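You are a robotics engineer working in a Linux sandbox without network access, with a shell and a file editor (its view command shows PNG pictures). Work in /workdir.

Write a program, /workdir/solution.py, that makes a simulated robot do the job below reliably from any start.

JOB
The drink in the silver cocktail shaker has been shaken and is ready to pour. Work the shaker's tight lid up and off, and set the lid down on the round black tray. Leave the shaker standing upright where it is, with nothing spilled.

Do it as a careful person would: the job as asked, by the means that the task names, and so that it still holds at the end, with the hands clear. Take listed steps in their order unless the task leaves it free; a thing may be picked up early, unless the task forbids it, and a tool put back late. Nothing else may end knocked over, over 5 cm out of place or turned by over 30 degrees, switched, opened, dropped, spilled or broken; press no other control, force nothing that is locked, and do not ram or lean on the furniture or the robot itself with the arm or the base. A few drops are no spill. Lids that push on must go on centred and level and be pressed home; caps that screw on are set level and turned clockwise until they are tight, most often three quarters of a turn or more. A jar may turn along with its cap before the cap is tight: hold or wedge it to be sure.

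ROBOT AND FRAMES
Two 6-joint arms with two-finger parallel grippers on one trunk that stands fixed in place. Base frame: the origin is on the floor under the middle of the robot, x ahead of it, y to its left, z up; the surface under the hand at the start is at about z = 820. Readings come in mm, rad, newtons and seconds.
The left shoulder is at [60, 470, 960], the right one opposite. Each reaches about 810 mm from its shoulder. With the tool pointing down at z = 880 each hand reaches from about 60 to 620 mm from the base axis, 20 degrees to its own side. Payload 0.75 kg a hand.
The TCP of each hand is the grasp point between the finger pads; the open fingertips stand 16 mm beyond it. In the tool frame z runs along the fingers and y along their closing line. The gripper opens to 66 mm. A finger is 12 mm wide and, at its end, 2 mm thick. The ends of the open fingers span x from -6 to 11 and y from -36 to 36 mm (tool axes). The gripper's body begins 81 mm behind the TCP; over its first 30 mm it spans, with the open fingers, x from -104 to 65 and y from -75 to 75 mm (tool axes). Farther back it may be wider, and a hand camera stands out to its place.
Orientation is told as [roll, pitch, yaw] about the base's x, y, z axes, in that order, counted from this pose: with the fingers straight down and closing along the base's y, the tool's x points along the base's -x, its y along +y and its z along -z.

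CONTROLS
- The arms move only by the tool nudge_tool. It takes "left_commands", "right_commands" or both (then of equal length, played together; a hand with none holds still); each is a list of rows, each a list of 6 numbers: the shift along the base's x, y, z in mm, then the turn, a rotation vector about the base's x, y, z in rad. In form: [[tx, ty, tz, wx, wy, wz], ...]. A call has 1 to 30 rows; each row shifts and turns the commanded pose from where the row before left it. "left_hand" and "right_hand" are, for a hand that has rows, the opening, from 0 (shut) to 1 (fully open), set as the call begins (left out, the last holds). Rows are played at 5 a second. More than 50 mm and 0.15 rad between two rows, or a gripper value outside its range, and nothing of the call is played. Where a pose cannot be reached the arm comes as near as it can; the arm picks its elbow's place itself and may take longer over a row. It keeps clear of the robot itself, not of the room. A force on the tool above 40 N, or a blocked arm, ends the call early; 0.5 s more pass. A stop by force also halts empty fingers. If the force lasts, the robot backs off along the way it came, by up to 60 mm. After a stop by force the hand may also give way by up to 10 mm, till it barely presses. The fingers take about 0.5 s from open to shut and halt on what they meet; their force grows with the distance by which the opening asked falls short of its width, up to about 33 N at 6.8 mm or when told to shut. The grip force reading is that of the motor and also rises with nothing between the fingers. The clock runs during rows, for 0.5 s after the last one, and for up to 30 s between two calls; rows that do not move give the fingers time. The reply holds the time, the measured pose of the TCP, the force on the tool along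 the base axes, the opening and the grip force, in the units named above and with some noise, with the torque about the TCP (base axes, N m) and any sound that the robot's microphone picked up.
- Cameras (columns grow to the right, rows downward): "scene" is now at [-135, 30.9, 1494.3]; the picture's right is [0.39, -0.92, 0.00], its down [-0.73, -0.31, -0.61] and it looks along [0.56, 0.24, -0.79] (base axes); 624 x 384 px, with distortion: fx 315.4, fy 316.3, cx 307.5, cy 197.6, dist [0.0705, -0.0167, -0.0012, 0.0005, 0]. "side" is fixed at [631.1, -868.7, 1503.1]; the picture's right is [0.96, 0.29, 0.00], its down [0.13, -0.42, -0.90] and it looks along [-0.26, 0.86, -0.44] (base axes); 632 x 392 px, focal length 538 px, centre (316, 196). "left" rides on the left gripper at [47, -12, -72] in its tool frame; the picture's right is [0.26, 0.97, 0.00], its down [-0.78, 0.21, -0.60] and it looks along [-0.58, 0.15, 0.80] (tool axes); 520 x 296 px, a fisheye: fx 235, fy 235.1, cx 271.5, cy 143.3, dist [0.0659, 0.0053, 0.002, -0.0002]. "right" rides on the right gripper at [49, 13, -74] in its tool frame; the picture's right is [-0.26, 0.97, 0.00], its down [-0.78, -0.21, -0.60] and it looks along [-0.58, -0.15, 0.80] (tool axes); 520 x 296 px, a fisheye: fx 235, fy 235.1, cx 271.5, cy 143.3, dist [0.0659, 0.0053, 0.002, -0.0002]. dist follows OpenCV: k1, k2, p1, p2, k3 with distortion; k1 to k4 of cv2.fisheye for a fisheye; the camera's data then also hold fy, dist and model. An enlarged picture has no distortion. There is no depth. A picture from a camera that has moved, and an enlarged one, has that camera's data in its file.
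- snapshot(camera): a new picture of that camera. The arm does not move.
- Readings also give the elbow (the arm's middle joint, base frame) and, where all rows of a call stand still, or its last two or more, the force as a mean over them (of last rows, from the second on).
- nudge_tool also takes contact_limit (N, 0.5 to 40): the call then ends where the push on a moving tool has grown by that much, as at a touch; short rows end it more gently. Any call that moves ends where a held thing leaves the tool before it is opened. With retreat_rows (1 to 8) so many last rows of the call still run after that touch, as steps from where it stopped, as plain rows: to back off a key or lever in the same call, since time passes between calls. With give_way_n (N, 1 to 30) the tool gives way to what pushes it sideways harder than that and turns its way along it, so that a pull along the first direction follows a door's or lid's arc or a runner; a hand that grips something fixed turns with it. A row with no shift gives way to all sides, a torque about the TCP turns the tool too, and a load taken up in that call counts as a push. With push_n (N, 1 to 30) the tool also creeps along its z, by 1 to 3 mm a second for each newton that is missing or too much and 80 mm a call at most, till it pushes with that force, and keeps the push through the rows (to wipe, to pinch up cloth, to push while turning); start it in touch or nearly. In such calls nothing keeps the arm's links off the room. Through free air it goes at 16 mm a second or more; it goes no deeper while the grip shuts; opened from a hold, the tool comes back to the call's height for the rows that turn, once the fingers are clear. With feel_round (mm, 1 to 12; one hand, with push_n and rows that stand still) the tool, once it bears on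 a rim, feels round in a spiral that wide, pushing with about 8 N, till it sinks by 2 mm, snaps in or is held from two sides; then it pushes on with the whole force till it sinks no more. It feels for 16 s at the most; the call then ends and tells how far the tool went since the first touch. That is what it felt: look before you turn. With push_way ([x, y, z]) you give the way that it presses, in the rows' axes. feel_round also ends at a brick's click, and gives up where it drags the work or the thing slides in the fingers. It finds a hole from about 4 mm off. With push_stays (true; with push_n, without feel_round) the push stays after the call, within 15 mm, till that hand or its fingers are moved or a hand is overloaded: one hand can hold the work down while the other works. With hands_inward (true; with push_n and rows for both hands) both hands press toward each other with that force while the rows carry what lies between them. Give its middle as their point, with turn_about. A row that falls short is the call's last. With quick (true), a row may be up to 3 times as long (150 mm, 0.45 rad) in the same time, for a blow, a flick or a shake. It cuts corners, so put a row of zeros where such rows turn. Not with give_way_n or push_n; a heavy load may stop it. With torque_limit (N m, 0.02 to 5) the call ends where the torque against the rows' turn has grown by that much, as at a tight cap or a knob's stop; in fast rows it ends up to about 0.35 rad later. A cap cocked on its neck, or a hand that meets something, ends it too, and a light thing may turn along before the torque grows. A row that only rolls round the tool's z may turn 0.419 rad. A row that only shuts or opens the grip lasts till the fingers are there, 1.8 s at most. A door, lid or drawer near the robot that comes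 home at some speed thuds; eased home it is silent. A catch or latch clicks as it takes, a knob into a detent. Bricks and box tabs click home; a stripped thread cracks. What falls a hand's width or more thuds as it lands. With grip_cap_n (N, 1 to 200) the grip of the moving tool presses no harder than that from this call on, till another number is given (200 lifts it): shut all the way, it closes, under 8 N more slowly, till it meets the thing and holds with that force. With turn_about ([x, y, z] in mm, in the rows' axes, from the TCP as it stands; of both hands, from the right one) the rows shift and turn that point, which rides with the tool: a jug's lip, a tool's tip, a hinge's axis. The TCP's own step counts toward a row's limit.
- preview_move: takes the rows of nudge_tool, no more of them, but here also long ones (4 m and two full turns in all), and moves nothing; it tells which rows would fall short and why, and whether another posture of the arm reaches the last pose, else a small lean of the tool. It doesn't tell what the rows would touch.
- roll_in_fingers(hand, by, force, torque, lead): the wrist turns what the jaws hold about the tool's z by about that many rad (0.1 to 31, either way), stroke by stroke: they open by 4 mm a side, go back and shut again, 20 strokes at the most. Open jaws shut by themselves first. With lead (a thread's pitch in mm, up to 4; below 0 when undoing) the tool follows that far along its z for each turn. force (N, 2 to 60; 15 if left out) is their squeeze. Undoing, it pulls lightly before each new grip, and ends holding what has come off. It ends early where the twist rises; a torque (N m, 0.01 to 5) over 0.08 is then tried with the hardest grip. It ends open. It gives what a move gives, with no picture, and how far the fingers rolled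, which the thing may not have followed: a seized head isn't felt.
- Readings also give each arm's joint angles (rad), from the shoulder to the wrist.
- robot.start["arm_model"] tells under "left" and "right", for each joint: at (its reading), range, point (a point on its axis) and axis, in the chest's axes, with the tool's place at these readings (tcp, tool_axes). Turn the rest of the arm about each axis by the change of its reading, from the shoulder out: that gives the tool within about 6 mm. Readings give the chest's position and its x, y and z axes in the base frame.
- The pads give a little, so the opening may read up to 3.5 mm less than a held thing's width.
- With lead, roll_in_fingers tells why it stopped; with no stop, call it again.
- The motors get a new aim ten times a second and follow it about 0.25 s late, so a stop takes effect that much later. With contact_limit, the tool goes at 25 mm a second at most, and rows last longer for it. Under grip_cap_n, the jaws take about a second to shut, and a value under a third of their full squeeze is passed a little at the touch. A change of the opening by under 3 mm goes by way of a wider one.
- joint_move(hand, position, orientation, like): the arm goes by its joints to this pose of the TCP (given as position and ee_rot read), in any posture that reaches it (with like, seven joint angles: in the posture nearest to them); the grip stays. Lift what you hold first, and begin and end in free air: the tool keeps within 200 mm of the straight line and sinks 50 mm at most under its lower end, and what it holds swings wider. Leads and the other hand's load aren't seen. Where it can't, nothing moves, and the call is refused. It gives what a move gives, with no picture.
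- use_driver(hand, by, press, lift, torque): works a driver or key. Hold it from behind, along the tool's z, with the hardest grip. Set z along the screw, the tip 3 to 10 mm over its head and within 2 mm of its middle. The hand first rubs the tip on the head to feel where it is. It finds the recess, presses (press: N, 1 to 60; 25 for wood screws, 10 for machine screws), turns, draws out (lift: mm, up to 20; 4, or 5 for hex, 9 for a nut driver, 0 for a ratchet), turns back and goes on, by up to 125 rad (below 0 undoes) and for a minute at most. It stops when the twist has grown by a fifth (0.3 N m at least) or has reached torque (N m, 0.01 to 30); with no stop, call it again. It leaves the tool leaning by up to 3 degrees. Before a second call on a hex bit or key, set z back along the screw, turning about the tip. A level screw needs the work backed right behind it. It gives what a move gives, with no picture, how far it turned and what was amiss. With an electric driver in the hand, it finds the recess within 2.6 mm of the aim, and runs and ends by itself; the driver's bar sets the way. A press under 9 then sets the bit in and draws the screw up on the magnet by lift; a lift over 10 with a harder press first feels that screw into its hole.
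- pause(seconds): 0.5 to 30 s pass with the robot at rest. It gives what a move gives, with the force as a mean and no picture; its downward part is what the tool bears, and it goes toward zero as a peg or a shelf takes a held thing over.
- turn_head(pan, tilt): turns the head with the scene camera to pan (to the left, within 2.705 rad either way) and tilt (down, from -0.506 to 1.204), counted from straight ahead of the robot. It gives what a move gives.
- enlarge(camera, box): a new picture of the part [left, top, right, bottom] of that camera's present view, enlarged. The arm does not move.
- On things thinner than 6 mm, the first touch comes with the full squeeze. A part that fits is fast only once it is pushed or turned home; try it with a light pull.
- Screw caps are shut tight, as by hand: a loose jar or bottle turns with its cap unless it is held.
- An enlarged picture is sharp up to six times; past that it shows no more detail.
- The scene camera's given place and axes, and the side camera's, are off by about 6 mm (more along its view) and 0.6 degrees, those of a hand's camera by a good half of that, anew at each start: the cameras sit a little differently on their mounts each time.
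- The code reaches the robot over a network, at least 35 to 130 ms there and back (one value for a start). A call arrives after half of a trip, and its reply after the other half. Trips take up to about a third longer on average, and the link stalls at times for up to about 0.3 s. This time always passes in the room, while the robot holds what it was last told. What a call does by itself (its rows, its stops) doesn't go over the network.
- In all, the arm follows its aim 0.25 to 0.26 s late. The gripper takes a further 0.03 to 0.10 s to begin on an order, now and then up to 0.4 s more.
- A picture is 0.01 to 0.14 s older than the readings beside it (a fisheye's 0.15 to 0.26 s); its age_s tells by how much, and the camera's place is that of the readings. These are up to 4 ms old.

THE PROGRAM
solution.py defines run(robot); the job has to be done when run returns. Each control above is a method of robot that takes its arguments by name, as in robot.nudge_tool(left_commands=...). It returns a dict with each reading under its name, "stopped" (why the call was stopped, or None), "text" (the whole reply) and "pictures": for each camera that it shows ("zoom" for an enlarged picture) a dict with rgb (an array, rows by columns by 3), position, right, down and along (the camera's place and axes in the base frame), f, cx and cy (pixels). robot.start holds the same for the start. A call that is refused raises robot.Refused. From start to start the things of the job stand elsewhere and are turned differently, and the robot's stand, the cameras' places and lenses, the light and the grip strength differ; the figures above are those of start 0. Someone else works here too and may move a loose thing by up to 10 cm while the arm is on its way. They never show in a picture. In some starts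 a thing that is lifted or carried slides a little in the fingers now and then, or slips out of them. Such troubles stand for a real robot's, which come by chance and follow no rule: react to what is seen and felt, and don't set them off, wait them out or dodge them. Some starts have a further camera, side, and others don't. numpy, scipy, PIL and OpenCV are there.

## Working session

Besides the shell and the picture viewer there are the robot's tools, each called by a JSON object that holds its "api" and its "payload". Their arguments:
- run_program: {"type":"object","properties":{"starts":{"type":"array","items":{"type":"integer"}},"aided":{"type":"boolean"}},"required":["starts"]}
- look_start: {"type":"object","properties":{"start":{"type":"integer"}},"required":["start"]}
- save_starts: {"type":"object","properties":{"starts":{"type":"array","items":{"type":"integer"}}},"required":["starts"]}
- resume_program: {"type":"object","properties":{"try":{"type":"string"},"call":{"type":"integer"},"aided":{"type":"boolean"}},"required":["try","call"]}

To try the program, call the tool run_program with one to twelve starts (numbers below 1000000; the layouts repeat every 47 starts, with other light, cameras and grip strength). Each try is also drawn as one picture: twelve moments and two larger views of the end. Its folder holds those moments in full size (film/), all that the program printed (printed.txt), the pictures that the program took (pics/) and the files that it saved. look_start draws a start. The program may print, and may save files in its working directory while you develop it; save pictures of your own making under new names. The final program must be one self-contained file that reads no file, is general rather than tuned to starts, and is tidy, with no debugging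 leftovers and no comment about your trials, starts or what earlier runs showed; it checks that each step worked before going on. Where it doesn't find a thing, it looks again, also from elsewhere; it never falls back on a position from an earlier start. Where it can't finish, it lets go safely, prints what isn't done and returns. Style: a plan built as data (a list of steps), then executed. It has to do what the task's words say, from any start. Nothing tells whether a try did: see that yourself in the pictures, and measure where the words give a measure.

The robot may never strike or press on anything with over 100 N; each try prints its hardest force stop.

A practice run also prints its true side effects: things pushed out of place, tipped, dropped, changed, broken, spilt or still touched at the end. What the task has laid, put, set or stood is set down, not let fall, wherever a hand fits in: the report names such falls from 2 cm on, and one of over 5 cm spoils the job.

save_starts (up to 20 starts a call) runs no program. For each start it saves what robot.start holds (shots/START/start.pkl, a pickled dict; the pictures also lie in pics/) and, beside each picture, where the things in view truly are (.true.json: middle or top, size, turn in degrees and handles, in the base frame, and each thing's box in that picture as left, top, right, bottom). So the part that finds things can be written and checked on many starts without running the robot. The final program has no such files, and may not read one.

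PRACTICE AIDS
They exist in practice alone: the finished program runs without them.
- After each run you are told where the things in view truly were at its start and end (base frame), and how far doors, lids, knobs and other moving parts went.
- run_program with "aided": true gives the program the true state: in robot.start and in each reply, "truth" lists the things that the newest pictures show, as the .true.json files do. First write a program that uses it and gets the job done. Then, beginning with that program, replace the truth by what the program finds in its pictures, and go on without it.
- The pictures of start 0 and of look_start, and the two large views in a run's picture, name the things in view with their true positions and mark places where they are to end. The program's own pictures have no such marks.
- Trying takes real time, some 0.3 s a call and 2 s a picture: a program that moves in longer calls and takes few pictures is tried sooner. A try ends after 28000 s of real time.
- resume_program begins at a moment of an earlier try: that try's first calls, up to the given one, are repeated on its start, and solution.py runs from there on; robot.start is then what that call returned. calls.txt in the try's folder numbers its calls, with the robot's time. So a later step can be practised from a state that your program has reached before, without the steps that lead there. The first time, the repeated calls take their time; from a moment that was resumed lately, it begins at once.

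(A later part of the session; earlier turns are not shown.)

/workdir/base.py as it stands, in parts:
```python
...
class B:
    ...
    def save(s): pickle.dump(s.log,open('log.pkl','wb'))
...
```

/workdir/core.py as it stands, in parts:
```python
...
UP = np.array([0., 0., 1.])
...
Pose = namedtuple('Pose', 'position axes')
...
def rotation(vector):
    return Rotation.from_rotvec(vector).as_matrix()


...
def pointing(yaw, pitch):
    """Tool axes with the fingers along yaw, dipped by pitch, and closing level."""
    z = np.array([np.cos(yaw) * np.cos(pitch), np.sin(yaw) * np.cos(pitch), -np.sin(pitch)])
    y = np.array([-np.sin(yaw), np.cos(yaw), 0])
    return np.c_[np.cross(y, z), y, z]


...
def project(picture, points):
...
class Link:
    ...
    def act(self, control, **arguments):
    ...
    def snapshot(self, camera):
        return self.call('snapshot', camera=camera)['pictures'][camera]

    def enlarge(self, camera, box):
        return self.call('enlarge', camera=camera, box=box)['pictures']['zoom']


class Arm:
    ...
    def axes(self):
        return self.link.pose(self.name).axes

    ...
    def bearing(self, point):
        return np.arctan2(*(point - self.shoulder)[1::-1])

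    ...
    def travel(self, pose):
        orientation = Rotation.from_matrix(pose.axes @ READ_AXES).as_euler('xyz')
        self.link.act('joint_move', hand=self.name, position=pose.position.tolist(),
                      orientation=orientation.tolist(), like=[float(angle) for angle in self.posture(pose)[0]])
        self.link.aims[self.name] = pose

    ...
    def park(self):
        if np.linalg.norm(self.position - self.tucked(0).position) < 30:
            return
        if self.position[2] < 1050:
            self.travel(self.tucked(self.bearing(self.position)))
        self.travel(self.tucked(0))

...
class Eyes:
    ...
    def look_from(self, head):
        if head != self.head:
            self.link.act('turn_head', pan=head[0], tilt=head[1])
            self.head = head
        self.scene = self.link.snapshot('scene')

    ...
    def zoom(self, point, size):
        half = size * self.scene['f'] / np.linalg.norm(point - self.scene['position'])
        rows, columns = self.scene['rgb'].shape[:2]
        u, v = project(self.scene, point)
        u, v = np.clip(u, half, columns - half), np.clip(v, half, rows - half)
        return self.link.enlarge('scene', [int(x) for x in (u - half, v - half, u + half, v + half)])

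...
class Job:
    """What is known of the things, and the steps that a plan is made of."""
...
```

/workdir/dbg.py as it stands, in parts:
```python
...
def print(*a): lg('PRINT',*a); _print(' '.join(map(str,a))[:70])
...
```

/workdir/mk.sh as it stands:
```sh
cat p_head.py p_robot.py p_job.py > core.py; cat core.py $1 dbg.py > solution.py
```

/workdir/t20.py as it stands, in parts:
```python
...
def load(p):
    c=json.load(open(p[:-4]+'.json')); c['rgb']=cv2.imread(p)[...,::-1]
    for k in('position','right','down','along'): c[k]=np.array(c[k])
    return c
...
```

```bash
cd /workdir; cat p_job.py
```

```text
# ------------------------------------------------------------------- grips

# A way to take the lid: the dip of the fingers, their roll (1 or -1) and the part taken,
# 0 for the knob and 1 or -1 for a side of the rim.
Grip = namedtuple('Grip', 'pitch roll part')
FOOT_PITCH = np.radians(25)
FOOT_REACH = 775.  # how far from the shoulder a hand still gets round the shaker's foot
LIFT = 45.
FINGERS = [(2, side * 36, z) for side in (-1, 1) for z in (16, -5, -30)]
HAND_BODY = np.array([(x, y, z) for x in (-104, -48, 8, 65) for y in (-75, -25, 25, 75) for z in (-81, -130, -180)])


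def foot_pose(arm, shaker, height, back):
    """The hand's pose at a height on the shaker's axis, drawn back across it by back."""
    axis = shaker.axes[:, 2]
    point = shaker.foot + axis * height
    ahead = unit(np.cross(arm.across(point), axis))
    axes = np.c_[ahead, np.cross(axis, ahead), axis] @ pointing(0, FOOT_PITCH)
    for _ in range(3):
        fingers, across = axes[:, 2], arm.across(point)
        axes = rotation(-axis * (fingers @ across) / (np.cross(axis, fingers) @ across)) @ axes
    return Pose(point - back * ahead, axes)


def lid_pose(arm, lid, grip):
    """The hand's pose for a grip: fingertips just over the dome and past the knob's axis, or astride the rim."""
    axis, position = lid.axes[:, 2], lid.foot
    for _ in range(3):
        z = pointing(arm.bearing(position), grip.pitch)[:, 2]
        y, rise = unit(np.cross(axis, z)), z @ axis
        if grip.part:
            position = lid.foot + grip.part * 43 * y + (8 / max(rise, .3) - 16) * z
        else:
            level = np.sqrt(1 - rise ** 2)
            position = (lid.foot + (KNOB_BASE + 2 - 16 * rise + 7.4 * level) * axis
                        - max(16 * level + 7.4 * rise - 6, -1) * unit(z - rise * axis))
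    return Pose(position, np.c_[np.cross(y, z), y, z] * [grip.roll, grip.roll, 1])


def station(arm, lid, grip, distance):
    """A pose on the way in to the lid; far ones face its middle, so that no finger hides it."""
    position, axes = lid_pose(arm, lid, grip)
    aside = axes[:, 1] * (axes[:, 1] @ (lid.foot - position)) * (distance > 60)
    return arm.stand_off(Pose(position + aside, axes), distance)


def room(pose, shaker, tray):
    """How far an open hand keeps from the shaker, the tray's rim, the counter and the low things on it."""
    points = pose.position + np.vstack([FINGERS, HAND_BODY]) @ pose.axes.T
    heights = points[:, 2] - COUNTER
    from_shaker, from_tray = (np.linalg.norm((points - thing.foot)[:, :2], axis=1) for thing in (shaker, tray))
    return min(np.maximum(from_shaker - 50, heights - 165).min(),
               np.maximum(abs(from_tray - 170) - 5, heights - 20).min(),
               heights[:len(FINGERS)].min() + 5, heights[len(FINGERS):].min() - 15)


def vantage(arm, point, shaker, tray):
    """A pose from which the hand's camera looks down on a point, as steeply as reach and room allow."""
    poses = [arm.stand_off(Pose(point, pointing(arm.bearing(point), pitch)), distance)
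             for distance in (160, 220) for pitch in np.arange(1.3, .5, -.1)]
    return min(poses, key=lambda pose: arm.strain(pose) + max(50 - room(pose, shaker, tray), 0))


def grip_cost(arm, lid, grip, shaker, tray):
    pose = lid_pose(arm, lid, grip)
    dip, way_dip = np.arcsin(-lid.axes[:, 2] @ pose.axes @ np.c_[UP, arm.WAY])
    if grip.part:
        suits = max(dip, way_dip) < -.45
    else:
        suits = min(dip, way_dip) > -.15 and dip < 1.25 and (grip.roll == 1 or not is_upright(lid.axes))
    if not suits:
        return np.inf
    stations = [station(arm, lid, grip, distance) for distance in (0, 45, 80, 140, 200)]
    space = min(room(each, shaker, tray) for each in stations)
    return (arm.strain(pose) + arm.strain(Pose(pose.position + LIFT * UP, pose.axes))
            + max(12 - space, 0) / 3 + max(arm.cramp(each) for each in stations[1:])
            + abs(dip - (-np.pi / 2 if grip.part else .7)) + abs(arm.posture(pose)[0][6]) / 4)


def choose_grip(arm, lid, shaker, tray):
    grips = [Grip(pitch, roll, part) for pitch in np.radians(np.arange(15, 106, 2.5))
             for roll in (1, -1) for part in (0, 1, -1)]
    cost, grip = min((grip_cost(arm, lid, grip, shaker, tray), grip) for grip in grips)
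    if cost > 8:
        raise Setback('the lid lies where the hand cannot take it')
    return grip


# --------------------------------------------------------------------- job

class Eyes:
    """What the head's camera finds."""
    WORKSPACE = (500, 150), (300, 600)
    HEAD_POSES = [(.25, .85), (-.15, .8), (.65, .8), (.25, 1.1)]

    def __init__(self, link):
        self.link = link
        self.head = self.scene = self.earlier = None

    def look_from(self, head):
        if head != self.head:
            self.link.act('turn_head', pan=head[0], tilt=head[1])
            self.head = head
        self.scene = self.link.snapshot('scene')

    def look_for(self, finder, *hints):
        for head in self.HEAD_POSES:
            self.look_from(head)
            place = finder(*hints)
            if place:
                return place
        raise Setback(f'the {finder.__name__} was not found')

    def zoom(self, point, size):
        half = size * self.scene['f'] / np.linalg.norm(point - self.scene['position'])
        rows, columns = self.scene['rgb'].shape[:2]
        u, v = project(self.scene, point)
        u, v = np.clip(u, half, columns - half), np.clip(v, half, rows - half)
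        return self.link.enlarge('scene', [int(x) for x in (u - half, v - half, u + half, v + half)])

    def look_closely(self, shape, guess, shift=10):
        picture = self.zoom(guess.foot + UP * shape.pivot, 1.1 * np.vstack(shape.walls).max())
        return fit(picture, shape, guess, [shift, shift, 4], .008)

    def shaker(self):
        found = []
        for shape in (SHAKER, OPEN_SHAKER):
            found += [(guess, shape) for guess in search(self.scene, shape, COUNTER, *self.WORKSPACE)]
        best = Place(None, LEVEL, .14)
        for guess, shape in sorted(found, key=lambda item: -item[0].score):
            best = max(best, self.look_closely(shape, guess), key=lambda place: place.score)
            if best.score > .2:
                break
        return None if best.foot is None else best._replace(axes=LEVEL)

    def tray(self, last=None):
        """Where it was last seen, the part of its rim that an arm leaves in view will do."""
        place = search(self.scene, TRAY, COUNTER, *self.WORKSPACE)[0]
        unmoved = last is not None and level_distance(place.foot, last.foot) < 20
        return place if place.score > (.1 if unmoved else .22) else None

    def lid_on_shaker(self, shaker):
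        """The lid, seated or askew, unless the shaker shows its open mouth."""
        seat = Place(shaker.foot + UP * LID_SEAT, LEVEL, 0)
        picture = self.zoom(middle_of(seat), 110)
        lid = fit(picture, LID, seat, [10, 10, 4], .1)
        if fit(picture, MOUTH, seat, [10, 10, 5], .008).score > max(lid.score, SURE):
            return None
        return lid if lid.score > SURE else seat

    def lid_on_tray(self, tray):
        for guess in search(self.scene, LID, COUNTER + TRAY_FLOOR, tray.foot, (100, 100))[:2]:
            lid = fit(self.zoom(middle_of(guess), 110), LID, guess, [8, 8, 4], .05)
            if lid.score > SURE:
                return lid
        return None

    def leads_to_lid(self, shaker):
        """Where a loose lid may be: where the picture has changed since it sat on the shaker, or behind that."""
        spots = []
        if self.earlier:
            self.look_from(self.earlier[0])
            spots = changed_spots(self.earlier[1], self.scene, shaker, *self.WORKSPACE)
        behind = unit((shaker.foot - self.scene['position']) * [1, 1, 0])
        return spots, [shaker.foot + distance * behind + 30 * UP for distance in (110, 210)]

    def still_there(self, shaker):
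        for shape in (SHAKER, OPEN_SHAKER):
            now = self.look_closely(shape, shaker, 4)
            if now.score > .13 and level_distance(now.foot, shaker.foot) < 10:
                return True
        return False


class Job:
    """What is known of the things, and the steps that a plan is made of."""
    HOVER = 80.

    def __init__(self, robot):
        self.link = Link(robot)
        self.eyes = Eyes(self.link)
        self.left = Arm(self.link, 'left', climb=.8)
        self.right = Arm(self.link, 'right', climb=.12)  # much higher, its fingers would wedge on the flaring wall
        self.shaker = self.tray = self.lid = self.home = None
        self.overreach = 0.
        self.grip, self.in_hand, self.floor = Grip(0, 1, 0), None, None
        self.holds_shaker = self.carries_lid = self.lid_placed = False
        self.retakes = 0

    def take_stock(self):
        """With the free hands out of the way, see where everything is now."""
        for arm in (self.left, self.right):
            if not arm.close_by:
                arm.park()
        if self.carries_lid:
            return
        self.lid = None
        self.tray = self.eyes.look_for(self.eyes.tray)
        if not self.holds_shaker:
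            self.shaker = self.eyes.look_for(self.eyes.shaker)
        self.lid = self.eyes.lid_on_shaker(self.shaker)
        if self.holds_shaker:
            return
        if self.lid:
            self.eyes.earlier = self.eyes.head, self.eyes.scene
        else:
            self.lid = self.eyes.lid_on_tray(self.tray) or self.find_loose_lid()
            self.retakes += self.is_on_tray(self.lid) and not self.lid_placed

    def find_loose_lid(self):
        """A fallen lid may lie any way up, which only a look from close by tells; it shows faintly on the tray."""
        spots, blind_spots = self.eyes.leads_to_lid(self.shaker)
        if self.lid_placed and spots and level_distance(spots[0], self.tray.foot) < 80:
            return Place(spots[0] - LID.pivot * UP, LEVEL, 0)
        for lead in spots + blind_spots:
            self.left.come_to(vantage(self.left, lead, self.shaker, self.tray))
            self.link.act('pause', seconds=.5)
            lid = fit_any_way_up(self.left.look(), lead)
            if lid.score > (.1 if self.is_on_tray(lid) else .175):
                self.left.park()
                return lid
        raise Setback('the lid was not found')

    def is_on_tray(self, lid):
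        return not is_on_shaker(lid) and level_distance(middle_of(lid), self.tray.foot) < 135

    def lid_may_stay(self):
        """A lid that has fallen on the tray is taken up again to be set down, unless that keeps failing."""
        return self.is_on_tray(self.lid) and (self.lid_placed or self.retakes > 4)

    def face_lid(self):
        if not is_on_shaker(self.lid) and self.lid.score < SEEN:
            raise Setback('the lid shows too faintly to be gripped')
        self.grip = choose_grip(self.left, self.lid, self.shaker, self.tray)
        self.left.come_to(station(self.left, self.lid, self.grip, 200))

    def face_shaker(self):
        self.right.travel(foot_pose(self.right, self.shaker, 180, 170))
        if not self.eyes.still_there(self.shaker):
            raise Setback('the shaker has been moved')

    def approach_shaker(self, shape):
        """Bring the right hand up to the shaker's foot; gives the shaker's place as that hand sees it."""
        arm = self.right
        arm.close_by = True
        arm.travel(foot_pose(arm, self.shaker, 80, 140))
        self.link.act('pause', seconds=.5)
        place = arm.see(shape, self.shaker, 18, .06)
        for height, back, shift, lean in [(48, 90, 5, .03), (34, 55, 2.5, .015)]:
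            if level_distance(place.foot, arm.shoulder) - back > FOOT_REACH:
                break
            arm.reach(foot_pose(arm, place, height, back), slack=(8, 2, 5))
            place = arm.see(shape, place, shift, lean)
        if not self.eyes.still_there(self.shaker):
            raise Setback('the shaker has been moved')
        return place

    def hold_shaker(self):
        arm = self.right
        place = self.approach_shaker(SHAKER)
        self.overreach = level_distance(place.foot, arm.shoulder) - FOOT_REACH
        if self.overreach > 0:
            raise Setback('the shaker stands too far from the right arm')
        for back in (42, 30, 18, 9):
            arm.reach(foot_pose(arm, place, 30, back), slack=(3, .8, 3), step=5, tries=3)
        arm.set_opening(0)
        if arm.width < 60:
            raise Setback('the right hand has no hold on the shaker')
        self.holds_shaker = True

    def bring_shaker_near(self):
        """Raise the shaker a little by its tight lid and stand it where the right hand reaches its foot."""
        arm, start = self.left, self.link.pose('left')
        goal = start.position - (self.overreach + 10) * self.right.outward(self.shaker.foot)
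        self.home, self.overreach = self.home or self.shaker, 0.
        for _ in range(12):
            arm.nudge(6 * UP - 1.2 * arm.outward(start.position), step=4)
            if arm.position[2] > start.position[2] + 7:
                break
        else:
            raise Setback('the shaker does not rise')
        arm.reach(arm.in_plane(goal + 8 * UP, start.axes), slack=(5, 4, 5), step=3, tries=2)
        standing = arm.in_plane(np.r_[arm.position[:2], goal[2]], start.axes)
        for depth in (0, 8, 16, 24):
            arm.nudge(*arm.bearing_down(standing, depth), step=3)
            if arm.position[2] < goal[2] + 1.5:
                break
        arm.leave()

    def way_home(self):
        """How far the shaker still stands from the place that the robot took it from."""
        return (self.home.foot - self.shaker.foot) @ self.right.outward(self.home.foot) if self.home else 0.

    def put_shaker_back(self):
        """Push its foot with the tips of the half-shut fingers, which reach farther than a grip does."""
        arm = self.right
        place = self.approach_shaker(OPEN_SHAKER)
        arm.set_opening(.5)
        for pushed in np.linspace(0, self.way_home(), 4):
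            arm.reach(foot_pose(arm, place, 34, 44 - pushed), slack=(2, 1.5, 3), step=3, tries=2)
        arm.leave()

    def grip_lid(self):
        arm = self.left
        arm.close_by = True
        arm.travel(station(arm, self.lid, self.grip, 140))
        arm.set_opening(1)
        lid = arm.see(LID, self.lid, 20, .06)
        if is_on_shaker(self.lid):
            self.grip = choose_grip(arm, lid, self.shaker._replace(foot=lid.foot - UP * LID_SEAT), self.tray)
        for distance, shift, lean in [(80, 6, .03), (45, 4, .02)]:
            arm.reach(station(arm, lid, self.grip, distance), slack=(8, 2, 5))
            lid = arm.see(LID, lid, shift, lean)
        arm.reach(station(arm, lid, self.grip, 22), slack=(4, 1, 3), step=8, tries=2)
        lid = arm.see_again(LID, lid)
        arm.reach(lid_pose(arm, lid, self.grip), slack=(2, 1, 1.5), step=5)
        arm.set_opening(0)
        self.note_hold(lid)
        self.check_hold()

    def held_lid(self):
        arm = self.left
        return Place(arm.position + arm.axes @ self.in_hand.foot, arm.axes @ self.in_hand.axes, 0)

    def note_hold(self, lid):
        arm = self.left
        self.in_hand = Place((lid.foot - arm.position) @ arm.axes, arm.axes.T @ lid.axes, 0)

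    def has_lid(self):
        return .3 < self.left.width < 12 if self.grip.part else 20 < self.left.width < 38

    def check_hold(self):
        """Make sure that the lid is between the fingers; if it has slid there, note its new place."""
        if not self.has_lid():
            raise Setback('the lid is not in the fingers')
        lid = fit(self.left.look(), LID, self.held_lid(), [3, 3, 8], .04)
        if lid.score > SEEN:
            self.note_hold(lid)

    def work_lid_off(self):
        """Pull in small steps against the other hand, and rock the lid if it stays."""
        left, right = self.left, self.right
        (start, axes), foot, foot_width = self.link.pose('left'), self.link.pose('right'), right.width
        pull = 6 * UP - 1.2 * left.outward(start)
        depth = 10
        right.nudge(*right.bearing_down(foot, depth), step=5)
        for count in range(16):
            rock = left.across(start) * .05 * np.cos(np.pi * count / 2) * (count > 5)
            depth = min(depth + 2, 22)
            try:
                self.link.act('nudge_tool', **left.rows(pull, rock, 2),
                              **right.rows(*right.bearing_down(foot, depth), 2))
            except Setback:
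                depth /= 2
            if left.width < 28.5:
                raise Setback('the knob is not well between the fingers')
            if right.width < foot_width - 2:
                self.holds_shaker = False
                raise Setback('the shaker slips in the fingers')
            if (left.position[2] - start[2]) - (right.position[2] - foot.position[2]) > 10:
                break
        else:
            raise Setback('the lid does not come off')
        self.carries_lid = True
        left.reach(Pose(start + LIFT * UP, axes), slack=(25, 15, 10), step=12, tries=2)
        right.ease_off()
        self.check_hold()

    def lift_lid(self):
        self.carries_lid, self.lid_placed = True, False
        self.left.ease_off()
        self.left.nudge(self.HOVER * UP, step=8)
        self.check_hold()

    def pose_over_tray(self):
        """The hand's pose with the lid over the tray, as near its middle as it reaches.

        An upright lid is levelled, short of the small lean that the readings' own error may feign.
        """
        arm = self.left
        axes, lid_axes = arm.axes, self.held_lid().axes
        if is_upright(lid_axes):
            lean = np.cross(lid_axes[:, 2], UP)
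            axes = rotation(lean * (1 - .17 / max(np.linalg.norm(lean), .17))) @ axes
        axes = rotation(UP * (arm.bearing(self.tray.foot) - arm.bearing(arm.position))) @ axes
        foot = self.tray.foot + UP * (TRAY_FLOOR + rest_height(axes @ self.in_hand.axes) + self.HOVER)
        for short in (0, 20, 40, 60):
            position = foot - axes @ self.in_hand.foot - short * arm.outward(foot)
            if arm.posture(Pose(position, axes))[1] > arm.SPARE:
                break
        return arm.in_plane(position, axes)

    def clear_shaker(self):
        """Where the shaker stands between the lid and the tray, take the lid over it."""
        middle = middle_of(self.held_lid())
        way = unit((self.tray.foot - middle) * [1, 1, 0])
        ahead, aside = (self.shaker.foot - middle) @ np.c_[way, np.cross(UP, way)]
        if ahead > -50 and abs(aside) < 105:
            if middle[2] < COUNTER + 200:
                self.left.nudge((COUNTER + 245 - middle[2]) * UP, step=15)
            self.left.nudge((ahead + 110) * way)

    def carry_lid(self):
        arm = self.left
        for _ in range(4):
            arm.reach(self.pose_over_tray(), slack=20, tries=1)
            self.check_hold()
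            self.tray = self.eyes.look_for(self.eyes.tray, self.tray)
            goal = self.pose_over_tray()
            if level_distance(goal.position, arm.position) < 30:
                self.floor = goal.position[2] - self.HOVER
                return
        raise Setback('the tray does not stay in one place')

    def set_lid_down(self):
        arm = self.left
        arm.nudge(min(self.floor + 40 - arm.position[2], -20) * UP, step=8)
        try:
            arm.lower_to_rest(self.floor - 50)
        except Setback:
            slid_out_on_touching = not self.has_lid() and arm.position[2] < self.floor + 15
            if not slid_out_on_touching:
                raise
        self.carries_lid, self.lid_placed = False, True
        arm.leave()

    def release_shaker(self):
        self.holds_shaker = False
        self.right.leave()

    def stand_back(self):
        """After a setback each hand leaves, unless it has the loose lid or the shaker safely in it."""
        self.carries_lid = self.carries_lid and self.has_lid()
        if not self.carries_lid:
            self.left.leave()
        if not self.holds_shaker:
            self.right.leave()

    def put_lid_anywhere(self):
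        if self.carries_lid and self.has_lid():
            self.left.nudge(-20 * UP, step=8)
            self.left.lower_to_rest(COUNTER - 10)
            self.carries_lid = False

    def verdict(self):
        if not (self.lid and self.is_on_tray(self.lid)):
            return 'Not done: the lid was not seen resting on the tray.'
        if not self.lid_placed:
            return 'Not done: the lid lies on the tray, but it fell there and was not set down.'
        if self.way_home() > ASTRAY:
            return 'Not done: the shaker is not back where it stood.'
        return 'Done: the lid is set down on the tray and the shaker stands open.'


def make_plan(job):
    """The steps that are left, as things now stand."""
    to_shaker = Step('go to the shaker', job.face_shaker)
    to_lid = Step('go to the lid', job.face_lid)
    hold = Step('hold the shaker', job.hold_shaker)
    grip = Step('grip the lid', job.grip_lid)
    work_off = Step('work the lid off', job.work_lid_off)
    deliver = [Step('clear the shaker', job.clear_shaker), Step('carry the lid to the tray', job.carry_lid),
               Step('set the lid down', job.set_lid_down)]
    release = Step('let go of the shaker', job.release_shaker)
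    if job.carries_lid:
        return [*deliver, release]
    if job.lid and is_on_shaker(job.lid):
        if job.holds_shaker:
            return [to_lid, grip, work_off, *deliver, release]
        if job.overreach > 0:
            return [to_lid, grip, Step('bring the shaker within reach', job.bring_shaker_near)]
        return [to_lid, to_shaker, hold, grip, work_off, *deliver, release]
    if job.holds_shaker:
        return [release]
    if not job.lid_may_stay():
        return [to_lid, grip, Step('lift the lid', job.lift_lid), *deliver]
    if job.way_home() > ASTRAY:
        return [to_shaker, Step('put the shaker back', job.put_shaker_back)]
    return []


def execute(plan):
    """Carry out the steps up to the first setback; tells whether all went well."""
    for step in plan:
        try:
            step.action()
        except Setback as setback:
            print(f'Could not {step.name}: {setback}')
            return False
    return True


def run(robot):
    job = Job(robot)
    look = [Step('stand back', job.stand_back), Step('see how things stand', job.take_stock)]
    give_up = [Step('put the lid down', job.put_lid_anywhere), Step('stand back', job.stand_back),
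               Step('let go of the shaker', job.release_shaker)]
    for _ in range(ROUNDS):
        if execute(look):
            plan = make_plan(job)
            if not plan:
                break
            execute(plan)
    else:
        for step in give_up:
            execute([step])
        execute(look)
    print(job.verdict())
```

```bash
cd /workdir; sh mk.sh; cp core.py solution.py; cp core.py cand_040.py; cat t22.py; echo ------; cat t27.py; echo -----; cat dbg.py; echo ----; cat x8.py; echo ---; cat summ.py; echo; cat x1.py
```

```text
from core import *
import pickle,glob,json
from multiprocessing import Pool
np.set_printoptions(precision=1,suppress=True,linewidth=200)
class L: 
    aims={}
    def pose(s,h): return None
arm=Arm(L(),'left',0)
def lid(m,tilt,head,floor=820):
    A=rotation(UP*np.radians(head))@rotation([0,np.radians(tilt),0]); f=np.r_[m[:2],0]-A[:,2]*25; f[2]=floor+rest_height(A)-1.8; return Place(f,A,0)
def best(l,sh,tr,n=1):
    gs=[Grip(p,r,k) for p in np.radians(np.arange(15,106,5 if n==1 else 2.5)) for r in(1,-1) for k in(0,1,-1)]
    return sorted((grip_cost(arm,l,g,sh,tr),g) for g in gs)[:n]
if __name__=='__main__':
    sh=Place(np.array([393,64,820.]),LEVEL,0); tr=Place(np.array([573,359,820.]),LEVEL,0); l=lid(np.array([458,133.]),121,76)
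    for c,g in best(l,sh,tr,12):
        print(round(c,2),np.degrees(g.pitch).round(),g.roll,g.part,[round(room(station(arm,l,g,d),sh,tr)) for d in(0,45,80,140,200)],[round(arm.posture(station(arm,l,g,d))[1]) for d in(0,45,80,140,200)],np.degrees(arm.posture(lid_pose(arm,l,g))[0][5:]))
    lay=[]
    for f in sorted(glob.glob('shots/*/pics/*scene.true.json')):
        T={t['name']:t for t in (lambda j:j if isinstance(j,list) else j['things'])(json.load(open(f)))}
        if 'cocktail shaker' in T and 'round tray' in T: lay.append([np.r_[T[k]['centre'][:2],820.] for k in('cocktail shaker','round tray')])
    print(len(lay))
    def one(i):
        rng=np.random.default_rng(i); S,T=lay[i%len(lay)]
        while 1:
            m=S+(T-S)*rng.uniform(.1,.6)+np.r_[rng.normal(size=2)*55,0]
            if level_distance(m,S)>90 and level_distance(m,T)>205: break
        h=rng.uniform(-180,180); l=lid(m,121,h); c,g=best(l,Place(S,LEVEL,0),Place(T,LEVEL,0))[0]
        return c,(h-np.degrees(arm.bearing(m))+180)%360-180,level_distance(m,S),level_distance(m,arm.shoulder),g.part
    R=np.array(Pool(2).map(one,range(300))); pickle.dump(R,open('mc.pkl','wb'))
    print([(t,(R[:,0]>t).mean().round(2)) for t in(3,5,8,12,20)])
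    for a in range(-180,180,30):
        k=(R[:,1]>=a)&(R[:,1]<a+30); print(a,k.sum(),(R[k,0]>8).mean().round(2),np.median(R[k,0]).round(1))
    for a in range(90,300,30):
        k=(R[:,2]>=a)&(R[:,2]<a+30); print('d',a,k.sum(),(R[k,0]>8).mean().round(2))
------
from t22 import *
import sys
sh=Place(np.array([488,-78,820.]),LEVEL,0); tr=Place(np.array([670,330,820.]),LEVEL,0)
A=rotation(UP*np.radians(108))@rotation([0,np.radians(32),0]); l=Place(np.array([638,-51,855.])-A[:,2]*25,A,0)
import t22
for name in ('left','right'):
  t22.arm=a=Arm(L(),name,0)
  for c,g in best(l,sh,tr,6):
    p=lid_pose(a,l,g)
    print(name,round(c,2),np.degrees(g.pitch).round(),g.roll,g.part,[round(room(station(a,l,g,d),sh,tr)) for d in(0,45,80,140,200)],[round(a.posture(station(a,l,g,d))[1]) for d in(0,45,80,140,200)],np.degrees(a.posture(p)[0][5:]),round(a.strain(p),1))
-----


# ======== development wrapper (not part of the final program) ========
import pickle as _pk, traceback as _tb
np.set_printoptions(precision=1,suppress=True,linewidth=200)
_LOG=[]; _FITS=[]; _ST={'n':0,'truth':None,'r':None}
def lg(*a): open('log.txt','a').write(' '.join(map(str,a))+'\n')
class _Proxy:
    def __init__(s,r): s._r=r; s.start=r.start; s.Refused=r.Refused; _ST['r']=r.start
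    def __getattr__(s,name):
        def f(**kw):
            _ST['n']+=1
            try: r=getattr(s._r,name)(**kw)
            except s._r.Refused as e: lg(f"[{_ST['n']}] {name} REFUSED {e}"); raise
            _LOG.append((name,kw,{k:v for k,v in r.items() if k!='pictures'}))
            o=f"[{_ST['n']}] {name} t={r.get('time_s')}"+(f" STOP={r['stopped']}" if r.get('stopped') else '')+(f" HEARD {r['heard']}" if r.get('heard') else '')
            if 'left_position' in r:
                _ST['r']=r
                for h in ('left','right'):
                    if h+'_commands' in kw or kw.get('hand')==h:
                        c=np.sum(kw[h+'_commands'],0)[:3] if h+'_commands' in kw else np.array(kw['position'])
                        o+=f"\n    {h[0]} c{c} p{np.array(r[h+'_position'])} F{np.array(r[h+'_force'])} w{r[h+'_width']} g{r[h+'_grasp_force']} q{np.degrees(r[h+'_joint angles'])[4:].round()}"
            else: o+=' '+kw.get('camera','')
            t=' '.join(f"{t['name'][-6:]}{t['centre']} y{t['yaw']} t{t['tilt']}" for t in r.get('truth',[]) or [] if 'shaker' in t['name'])
            if t and t!=_ST['truth']: o+='\n    T '+t; _ST['truth']=t
            for l in r['text'].split('\n'):
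                if not l.startswith(('left_','right_','time_s','chest','head','left joints','right joints','taken','heard','stops so far')) and 'of its own' not in l: o+='\n    # '+l
            lg(o); return r
        return f
def show(c,shape,pl,txt=''):
    im=np.ascontiguousarray(c['rgb'][...,::-1]).copy()
    P,T=outline(shape,(c['position']-pl.foot)@pl.axes,4)
    for p in project(c,P@pl.axes.T+pl.foot):
        if abs(p).max()<5000: cv2.circle(im,tuple((p*16).astype(int)),14,(0,255,0),-1,cv2.LINE_AA,4)
    cv2.putText(im,txt,(5,18),0,.55,(0,255,255),2)
    return im
_fit=fit
def fit(picture,shape,guess,shift,lean):
    pl=_fit(picture,shape,guess,shift,lean); g=lambda p:p.foot+p.axes[:,2]*shape.pivot
    lg('>> fit',round(pl.score,3),g(pl),'d',g(pl)-g(guess),'tilt',np.degrees(pl.axes[:2,2]))
    _FITS.append(dict(n=_ST['n'],pic=picture,shape=tuple(shape),guess=tuple(guess),shift=shift,lean=lean,place=tuple(pl),r=_ST['r'] and {k:v for k,v in _ST['r'].items() if k!='pictures'}))
    cv2.imwrite(f"fit{_ST['n']:03d}_{len(_FITS):02d}.jpg",show(picture,shape,pl,f"{_ST['n']} {pl.score:.2f}"))
    return pl
_any=fit_any_way_up
def fit_any_way_up(picture,middle,shift=28):
    global fit
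    keep=fit; all_=[]
    def rec(*a): all_.append(_fit(*a)); return all_[-1]
    fit=rec
    try: pl=_any(picture,middle)
    finally: fit=keep
    for p in sorted([lid_likeness(picture,p) for p in all_],key=lambda p:-p.score)[:3]:
        a=p.axes[:,2]; lg('>> any',round(p.score,3),middle_of(p),'tilt',np.degrees(np.arccos(a[2])).round(),'head',np.degrees(np.arctan2(a[1],a[0])).round())
    _FITS.append(dict(n=_ST['n'],pic=picture,shape=tuple(LID),guess=(middle,LEVEL,0),shift=shift,lean=None,place=tuple(pl),r=None))
    cv2.imwrite(f"fit{_ST['n']:03d}_{len(_FITS):02d}.jpg",show(picture,LID,pl,f"{_ST['n']} any {pl.score:.2f}"))
    return pl
_search=search
def search(picture,shape,*a,**k):
    r=_search(picture,shape,*a,**k); (shape is not LID or r[0].score>.13) and lg('>> search',shape.pivot,(100*r[0].axes[:,2]).round(),[(p.foot[:2].astype(int).tolist(),round(float(p.score),2)) for p in r]); return r
_cs=changed_spots
def changed_spots(*a):
    r=_cs(*a); lg('>> spots',r); return r
_look=Arm.look
_LOOKS=[]
def _l(s):
    c=_look(s); _LOOKS.append(dict(n=_ST['n'],hand=s.name,pic=c,p=s.position,R=s.axes,w=s.width,mount=s.mount)); lg('>> look',s.name,s.mount,round(s.mount_score,2)); return c
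Arm.look=_l
def _wrap(name):
    f=getattr(Job,name)
    def g(s,*a,**k):
        lg('=====',name)
        try: return f(s,*a,**k)
        except Setback as e: lg('===== SETBACK in',name,e); raise
    g.__name__=name; setattr(Job,name,g)
for _n in 'bring_shaker_near put_shaker_back take_stock find_loose_lid face_lid face_shaker hold_shaker grip_lid work_lid_off lift_lid clear_shaker carry_lid set_lid_down release_shaker stand_back put_lid_anywhere'.split():
    if hasattr(Job,_n): _wrap(_n)
_cg=choose_grip
def choose_grip(arm,lid,sh,tr):
    g=_cg(arm,lid,sh,tr); lg('>> grip',np.degrees(g.pitch).round(1),g.roll,g.part,'cost',round(grip_cost(arm,lid,g,sh,tr),2),'lid',lid.foot,(100*lid.axes[:,2]).round()); return g
_print=print
def print(*a): lg('PRINT',*a); _print(' '.join(map(str,a))[:70])
_run=run
def run(robot):
    try: _run(_Proxy(robot))
    except Exception: lg(_tb.format_exc()); raise
    finally: _pk.dump(dict(log=_LOG,fits=_FITS,looks=_LOOKS),open('log.pkl','wb'))
----


def run(robot):
    job = Job(robot); job.left.park(); job.right.park(); arm = job.left
    job.eyes.look_from((.25, .85))
    out = []
    for pitch, roll in [(-.3, 0), (-.3, np.pi / 2), (1.4, 0), (1.4, np.pi / 2)]:
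        p = np.array([480., 200, 1100]); b = arm.bearing(p)
        if pitch < 0: p = np.array([560., 150, 1150]); b = arm.bearing(p)
        arm.travel(Pose(p, pointing(b, pitch) @ rotation(UP * roll)))
        job.link.act('pause', seconds=1)
        job.eyes.look_from((.25, .85))
        z = job.eyes.zoom(arm.position - 90 * arm.axes[:, 2], 170)
        out.append((z, arm.position, arm.axes))
    _pk.dump(out, open('hand.pkl', 'wb'))
---
import sys,pickle,glob,re,numpy as np
np.set_printoptions(precision=1,suppress=True,linewidth=200)
for d in sorted(sum([glob.glob(a) for a in sys.argv[1:]],[]),key=lambda d:(d.split('_')[0],int(d.split('start')[-1]))):
    L=pickle.load(open(d+'/log.pkl','rb')); txt=open(d+'/log.txt').read()
    sec={}; cur=None; n=0
    for l in txt.split('\n'):
        if l.startswith('===== ') and 'SETBACK' not in l: cur=l[6:]; sec.setdefault(cur,n)
        m=re.match(r'\[(\d+)\]',l)
        if m: n=int(m.group(1))
    def T(name,upto):
        o=None
        for _,_,r in L['log'][:upto]:
            for t in r.get('truth',[]) or []:
                if t['name']==name: o=t
        return o
    o=d.split('/')[-1]
    s0=T('cocktail shaker',sec.get('hold_shaker',3))
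    if s0:
        S=np.array(s0['centre'][:2]); u=S-[60,-470]; u/=np.linalg.norm(u); F=np.c_[u,[-u[1],u[0]]]
        o+=f" S{S.astype(int)}"
        for k in ('grip_lid','work_lid_off',None):
            if k is None or k in sec:
                t=T('cocktail shaker',sec.get(k,9999)); o+=f" {(np.array(t['centre'][:2])-S)@F}t{t['tilt']}"
        o+=f" dyaw{(t['yaw']-s0['yaw']+180)%360-180:.0f}"
        t=T('shaker lid',9999); y=T('round tray',9999); o+=f" lid-tray{np.array(t['centre'])-y['centre']}t{t['tilt']}"
    o+=f" pop{[i+1-sec.get('work_lid_off',0) for i,(_,_,r) in enumerate(L['log']) if 'pop' in r.get('heard','')]}"
    o+=f" heard{[(i+1,r['heard']) for i,(_,_,r) in enumerate(L['log']) if r.get('heard','pop')!='pop']}"
    o+='\n    fits '+' '.join(f"{f['place'][2]*100:.0f}" for f in L['fits'])
    for l in txt.split('\n'):
        if 'SETBACK' in l or 'Error' in l or l.startswith('    #'): o+='\n    '+l[:150]
    print(o)



_carry=Job.clear_shaker
def _drop(self):
    if getattr(self,'dropped',0): return _carry(self)
    self.dropped=1
    rng=np.random.default_rng(int(abs(self.left.position.sum())*1000)%100000)
    d=rng.uniform(15,150); arm=self.left
    arm.nudge(d*unit((self.tray.foot-arm.position)*[1,1,0]))
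    arm.set_opening(1); self.link.act('pause',seconds=1)
    raise Setback(f'practice drop at {d:.0f}')
Job.clear_shaker=_drop
```

```bash
cd /workdir; ls runs | tail -30; ls runs/040_3 2>/dev/null || ls -d runs/040*
```

```text
037_start19
037_start22
037_start6
037_start8
037_start9
038_start31
038_start56
038_start59
038_start60
038_start70
038_start73
038_start75
038_start78
039_start19
039_start26
039_start28
039_start57
039_start60
039_start64
039_start65
039_start9
040_start13
040_start18
040_start23
040_start27
040_start3
040_start56
040_start8
040_start9
041_start0
runs/040_start13
runs/040_start18
runs/040_start23
runs/040_start27
runs/040_start3
runs/040_start56
runs/040_start8
runs/040_start9
```

```bash
cd /workdir; python -c "
from PIL import Image
a=Image.open('start0/pics/000_side.png'); print(a.size)
a.resize((a.size[0]*2,a.size[1]*2),Image.LANCZOS).save('v_side0.png')"; ls runs/040_start3 | head -80; ls runs/040_start3/film
```

```text
(632, 392)
calls.txt
film
film.png
fit006_01.jpg
fit007_02.jpg
fit007_03.jpg
fit011_04.jpg
fit014_05.jpg
fit017_06.jpg
fit019_07.jpg
fit020_08.jpg
fit037_09.jpg
fit040_10.jpg
fit042_11.jpg
fit046_12.jpg
fit049_13.jpg
fit075_14.jpg
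fit075_15.jpg
fit080_16.jpg
fit082_17.jpg
fit084_18.jpg
fit086_19.jpg
fit093_20.jpg
fit102_21.jpg
fit122_22.jpg
fit122_23.jpg
fit139_24.jpg
fit140_25.jpg
fit140_26.jpg
fit141_27.jpg
fit142_28.jpg
fit147_29.jpg
fit152_30.jpg
fit153_31.jpg
fit153_32.jpg
fit154_33.jpg
fit155_34.jpg
fit160_35.jpg
fit165_36.jpg
fit166_37.jpg
fit166_38.jpg
fit167_39.jpg
fit168_40.jpg
fit173_41.jpg
fit178_42.jpg
fit179_43.jpg
fit179_44.jpg
fit180_45.jpg
fit181_46.jpg
fit186_47.jpg
fit191_48.jpg
fit192_49.jpg
fit192_50.jpg
fit193_51.jpg
fit194_52.jpg
fit199_53.jpg
fit204_54.jpg
fit205_55.jpg
fit205_56.jpg
fit206_57.jpg
fit207_58.jpg
fit212_59.jpg
fit217_60.jpg
fit218_61.jpg
fit218_62.jpg
fit219_63.jpg
fit220_64.jpg
fit225_65.jpg
fit230_66.jpg
fit231_67.jpg
fit231_68.jpg
fit232_69.jpg
fit233_70.jpg
fit238_71.jpg
fit243_72.jpg
fit244_73.jpg
fit244_74.jpg
fit245_75.jpg
fit246_76.jpg
fit251_77.jpg
00_0s.png
01_42s.png
02_87s.png
03_158s.png
04_230s.png
05_317s.png
06_369s.png
07_410s.png
08_451s.png
09_520s.png
10_559s.png
11_599s.png
```

View /workdir/v_side0.png

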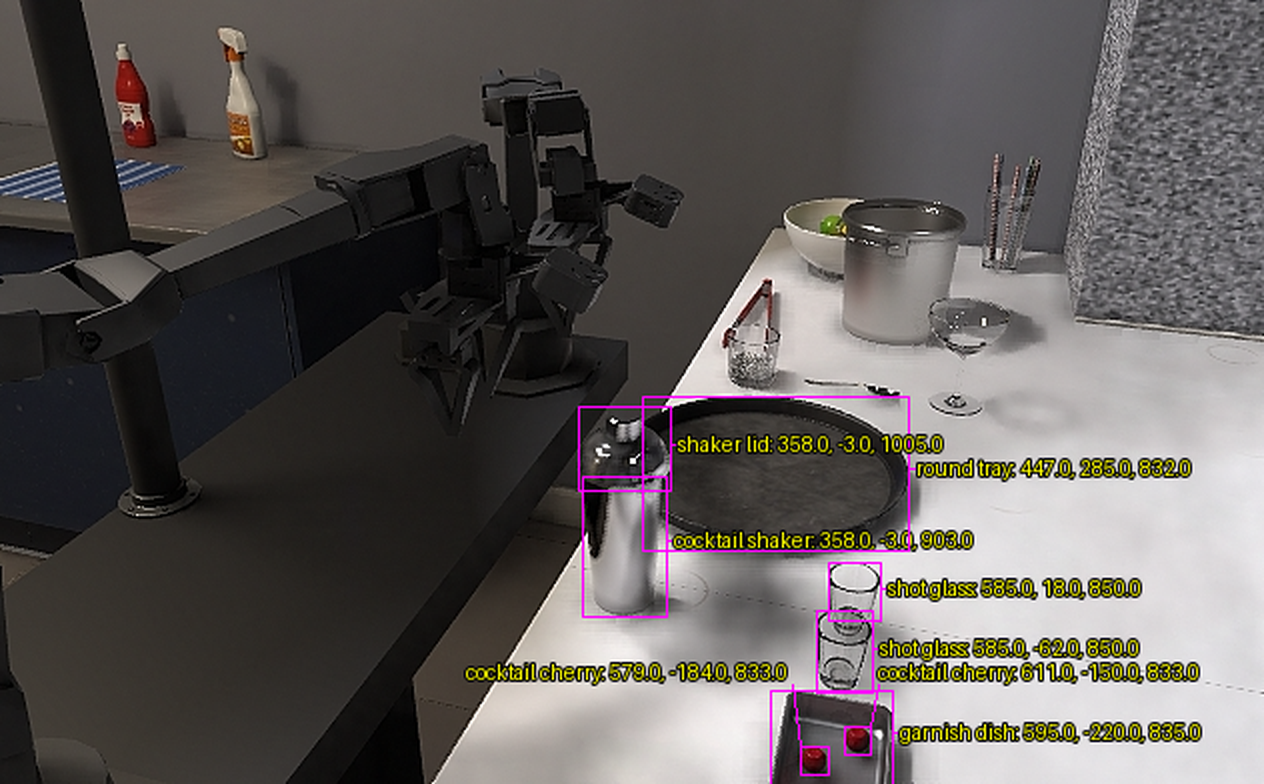

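```bash
cd /workdir; cat > x8.py <<'EOF'


def run(robot):
    job = Job(robot); job.left.park(); job.right.park(); arm = job.left
    job.eyes.look_from((.25, .85))
    out = []
    for p, pitch, roll in [((480., 200, 1100), 1.3, 0), ((480., 200, 1100), 1.3, np.pi / 2), ((560., 100, 1150), 0.1, 0), ((560., 100, 1150), 0.1, np.pi / 2)]:
        p = np.array(p); b = arm.bearing(p)
        try:
            arm.travel(Pose(p, pointing(b, pitch) @ rotation(UP * roll)))
        except Setback as e:
            print(e); continue
        job.link.act('pause', seconds=1)
        job.eyes.look_from((.25, .85))
        c = arm.position - 90 * arm.axes[:, 2]
        z = job.eyes.zoom(c, 170)
        s = job.link.snapshot('side')
        u, v = project(s, c); h = 170 * s['f'] / np.linalg.norm(c - s['position'])
        s = job.link.enlarge('side', [int(u - h), int(max(v - h, 0)), int(u + h), int(v + h)])
        out.append((z, s, arm.position, arm.axes))
    _pk.dump(out, open('hand.pkl', 'wb'))
EOF
sh mk.sh x8.py
```

```text
(no output)
```

{"api": "run_program", "payload": {"starts": [0], "aided": true}}

```text
start 0: the program ran to its end; ended at 23 s after 28 calls; force stops 0; side effects: none; picture: runs/042_start0/film.png
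truly, at the start (base frame, mm): cocktail shaker middle [358.0, -3.0, 903.0], turned 94.0 degrees; round tray middle [447.0, 285.0, 832.0], turned -95.0 degrees; shaker lid middle [358.0, -3.0, 1005.0], turned 94.0 degrees; shot glass middle [585.0, 18.0, 850.0], turned -90.0 degrees; cocktail cherry middle [579.0, -184.0, 833.0], turned -40.0 degrees; shot glass middle [585.0, -62.0, 850.0], turned -90.0 degrees; cocktail cherry middle [579.0, -252.0, 833.0], turned 60.0 degrees; garnish dish middle [595.0, -220.0, 835.0], turned -88.0 degrees; cocktail cherry middle [611.0, -150.0, 833.0], turned -90.0 degrees; cocktail cherry middle [611.0, -218.0, 833.0], turned 10.0 degrees
truly, at the end (base frame, mm): cocktail shaker middle [358.0, -3.0, 903.0], turned 94.0 degrees; round tray middle [447.0, 285.0, 832.0], turned -95.0 degrees; shaker lid middle [358.0, -3.0, 1005.0], turned 94.0 degrees; shot glass middle [585.0, 18.0, 850.0], turned -90.0 degrees; shot glass middle [585.0, -62.0, 850.0], turned -90.0 degrees; cocktail cherry middle [611.0, -150.0, 833.0], turned -90.0 degrees; bar spoon middle [555.0, -540.0, 824.0], turned -88.0 degrees; cocktail cherry middle [579.0, -184.0, 833.0], turned -40.0 degrees; muddler middle [615.0, -520.0, 834.0], turned -93.0 degrees; cocktail cherry middle [611.0, -218.0, 833.0], turned 10.0 degrees; garnish dish middle [595.0, -220.0, 835.0], turned -88.0 degrees; cocktail cherry middle [611.0, -286.0, 833.0], turned 110.0 degrees; cocktail cherry middle [579.0, -252.0, 833.0], turned 60.0 degrees
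truly, parts that move: ice bucket handle turns from 93 (shut) to -93 (open) degrees: 93 at the start, 93 to 93 on the way, 93 at the end
```

```bash
cd /workdir; cp core.py solution.py; cat > t28.py <<'EOF'
from core import *
import pickle,itertools
D=pickle.load(open('runs/042_start0/hand.pkl','rb'))
def box(im,c,p,R,lo,hi,col):
    C=np.array(list(itertools.product(*zip(lo,hi))),float)
    P=project(c,C@R.T+p)
    for i in range(8):
        for j in range(i):
            if (C[i]!=C[j]).sum()==1: cv2.line(im,tuple(map(int,P[i])),tuple(map(int,P[j])),col,1,cv2.LINE_AA)
rows=[]
for z,s,p,R in D:
    r=[]
    for c in (z,s):
        im=np.ascontiguousarray((255*(c['rgb'][...,::-1]/255.)**.55).astype(np.uint8))
        box(im,c,p,R,(-35,-75,-111),(35,75,-81),(0,255,0))
        box(im,c,p,R,(-104,-25,-150),(65,25,-81),(0,200,255))
        r.append(cv2.resize(im,(400,400)))
    rows.append(np.vstack(r))
cv2.imwrite('v_hand.png',np.hstack(rows))
EOF
python t28.py
```

```text
(no output)
```

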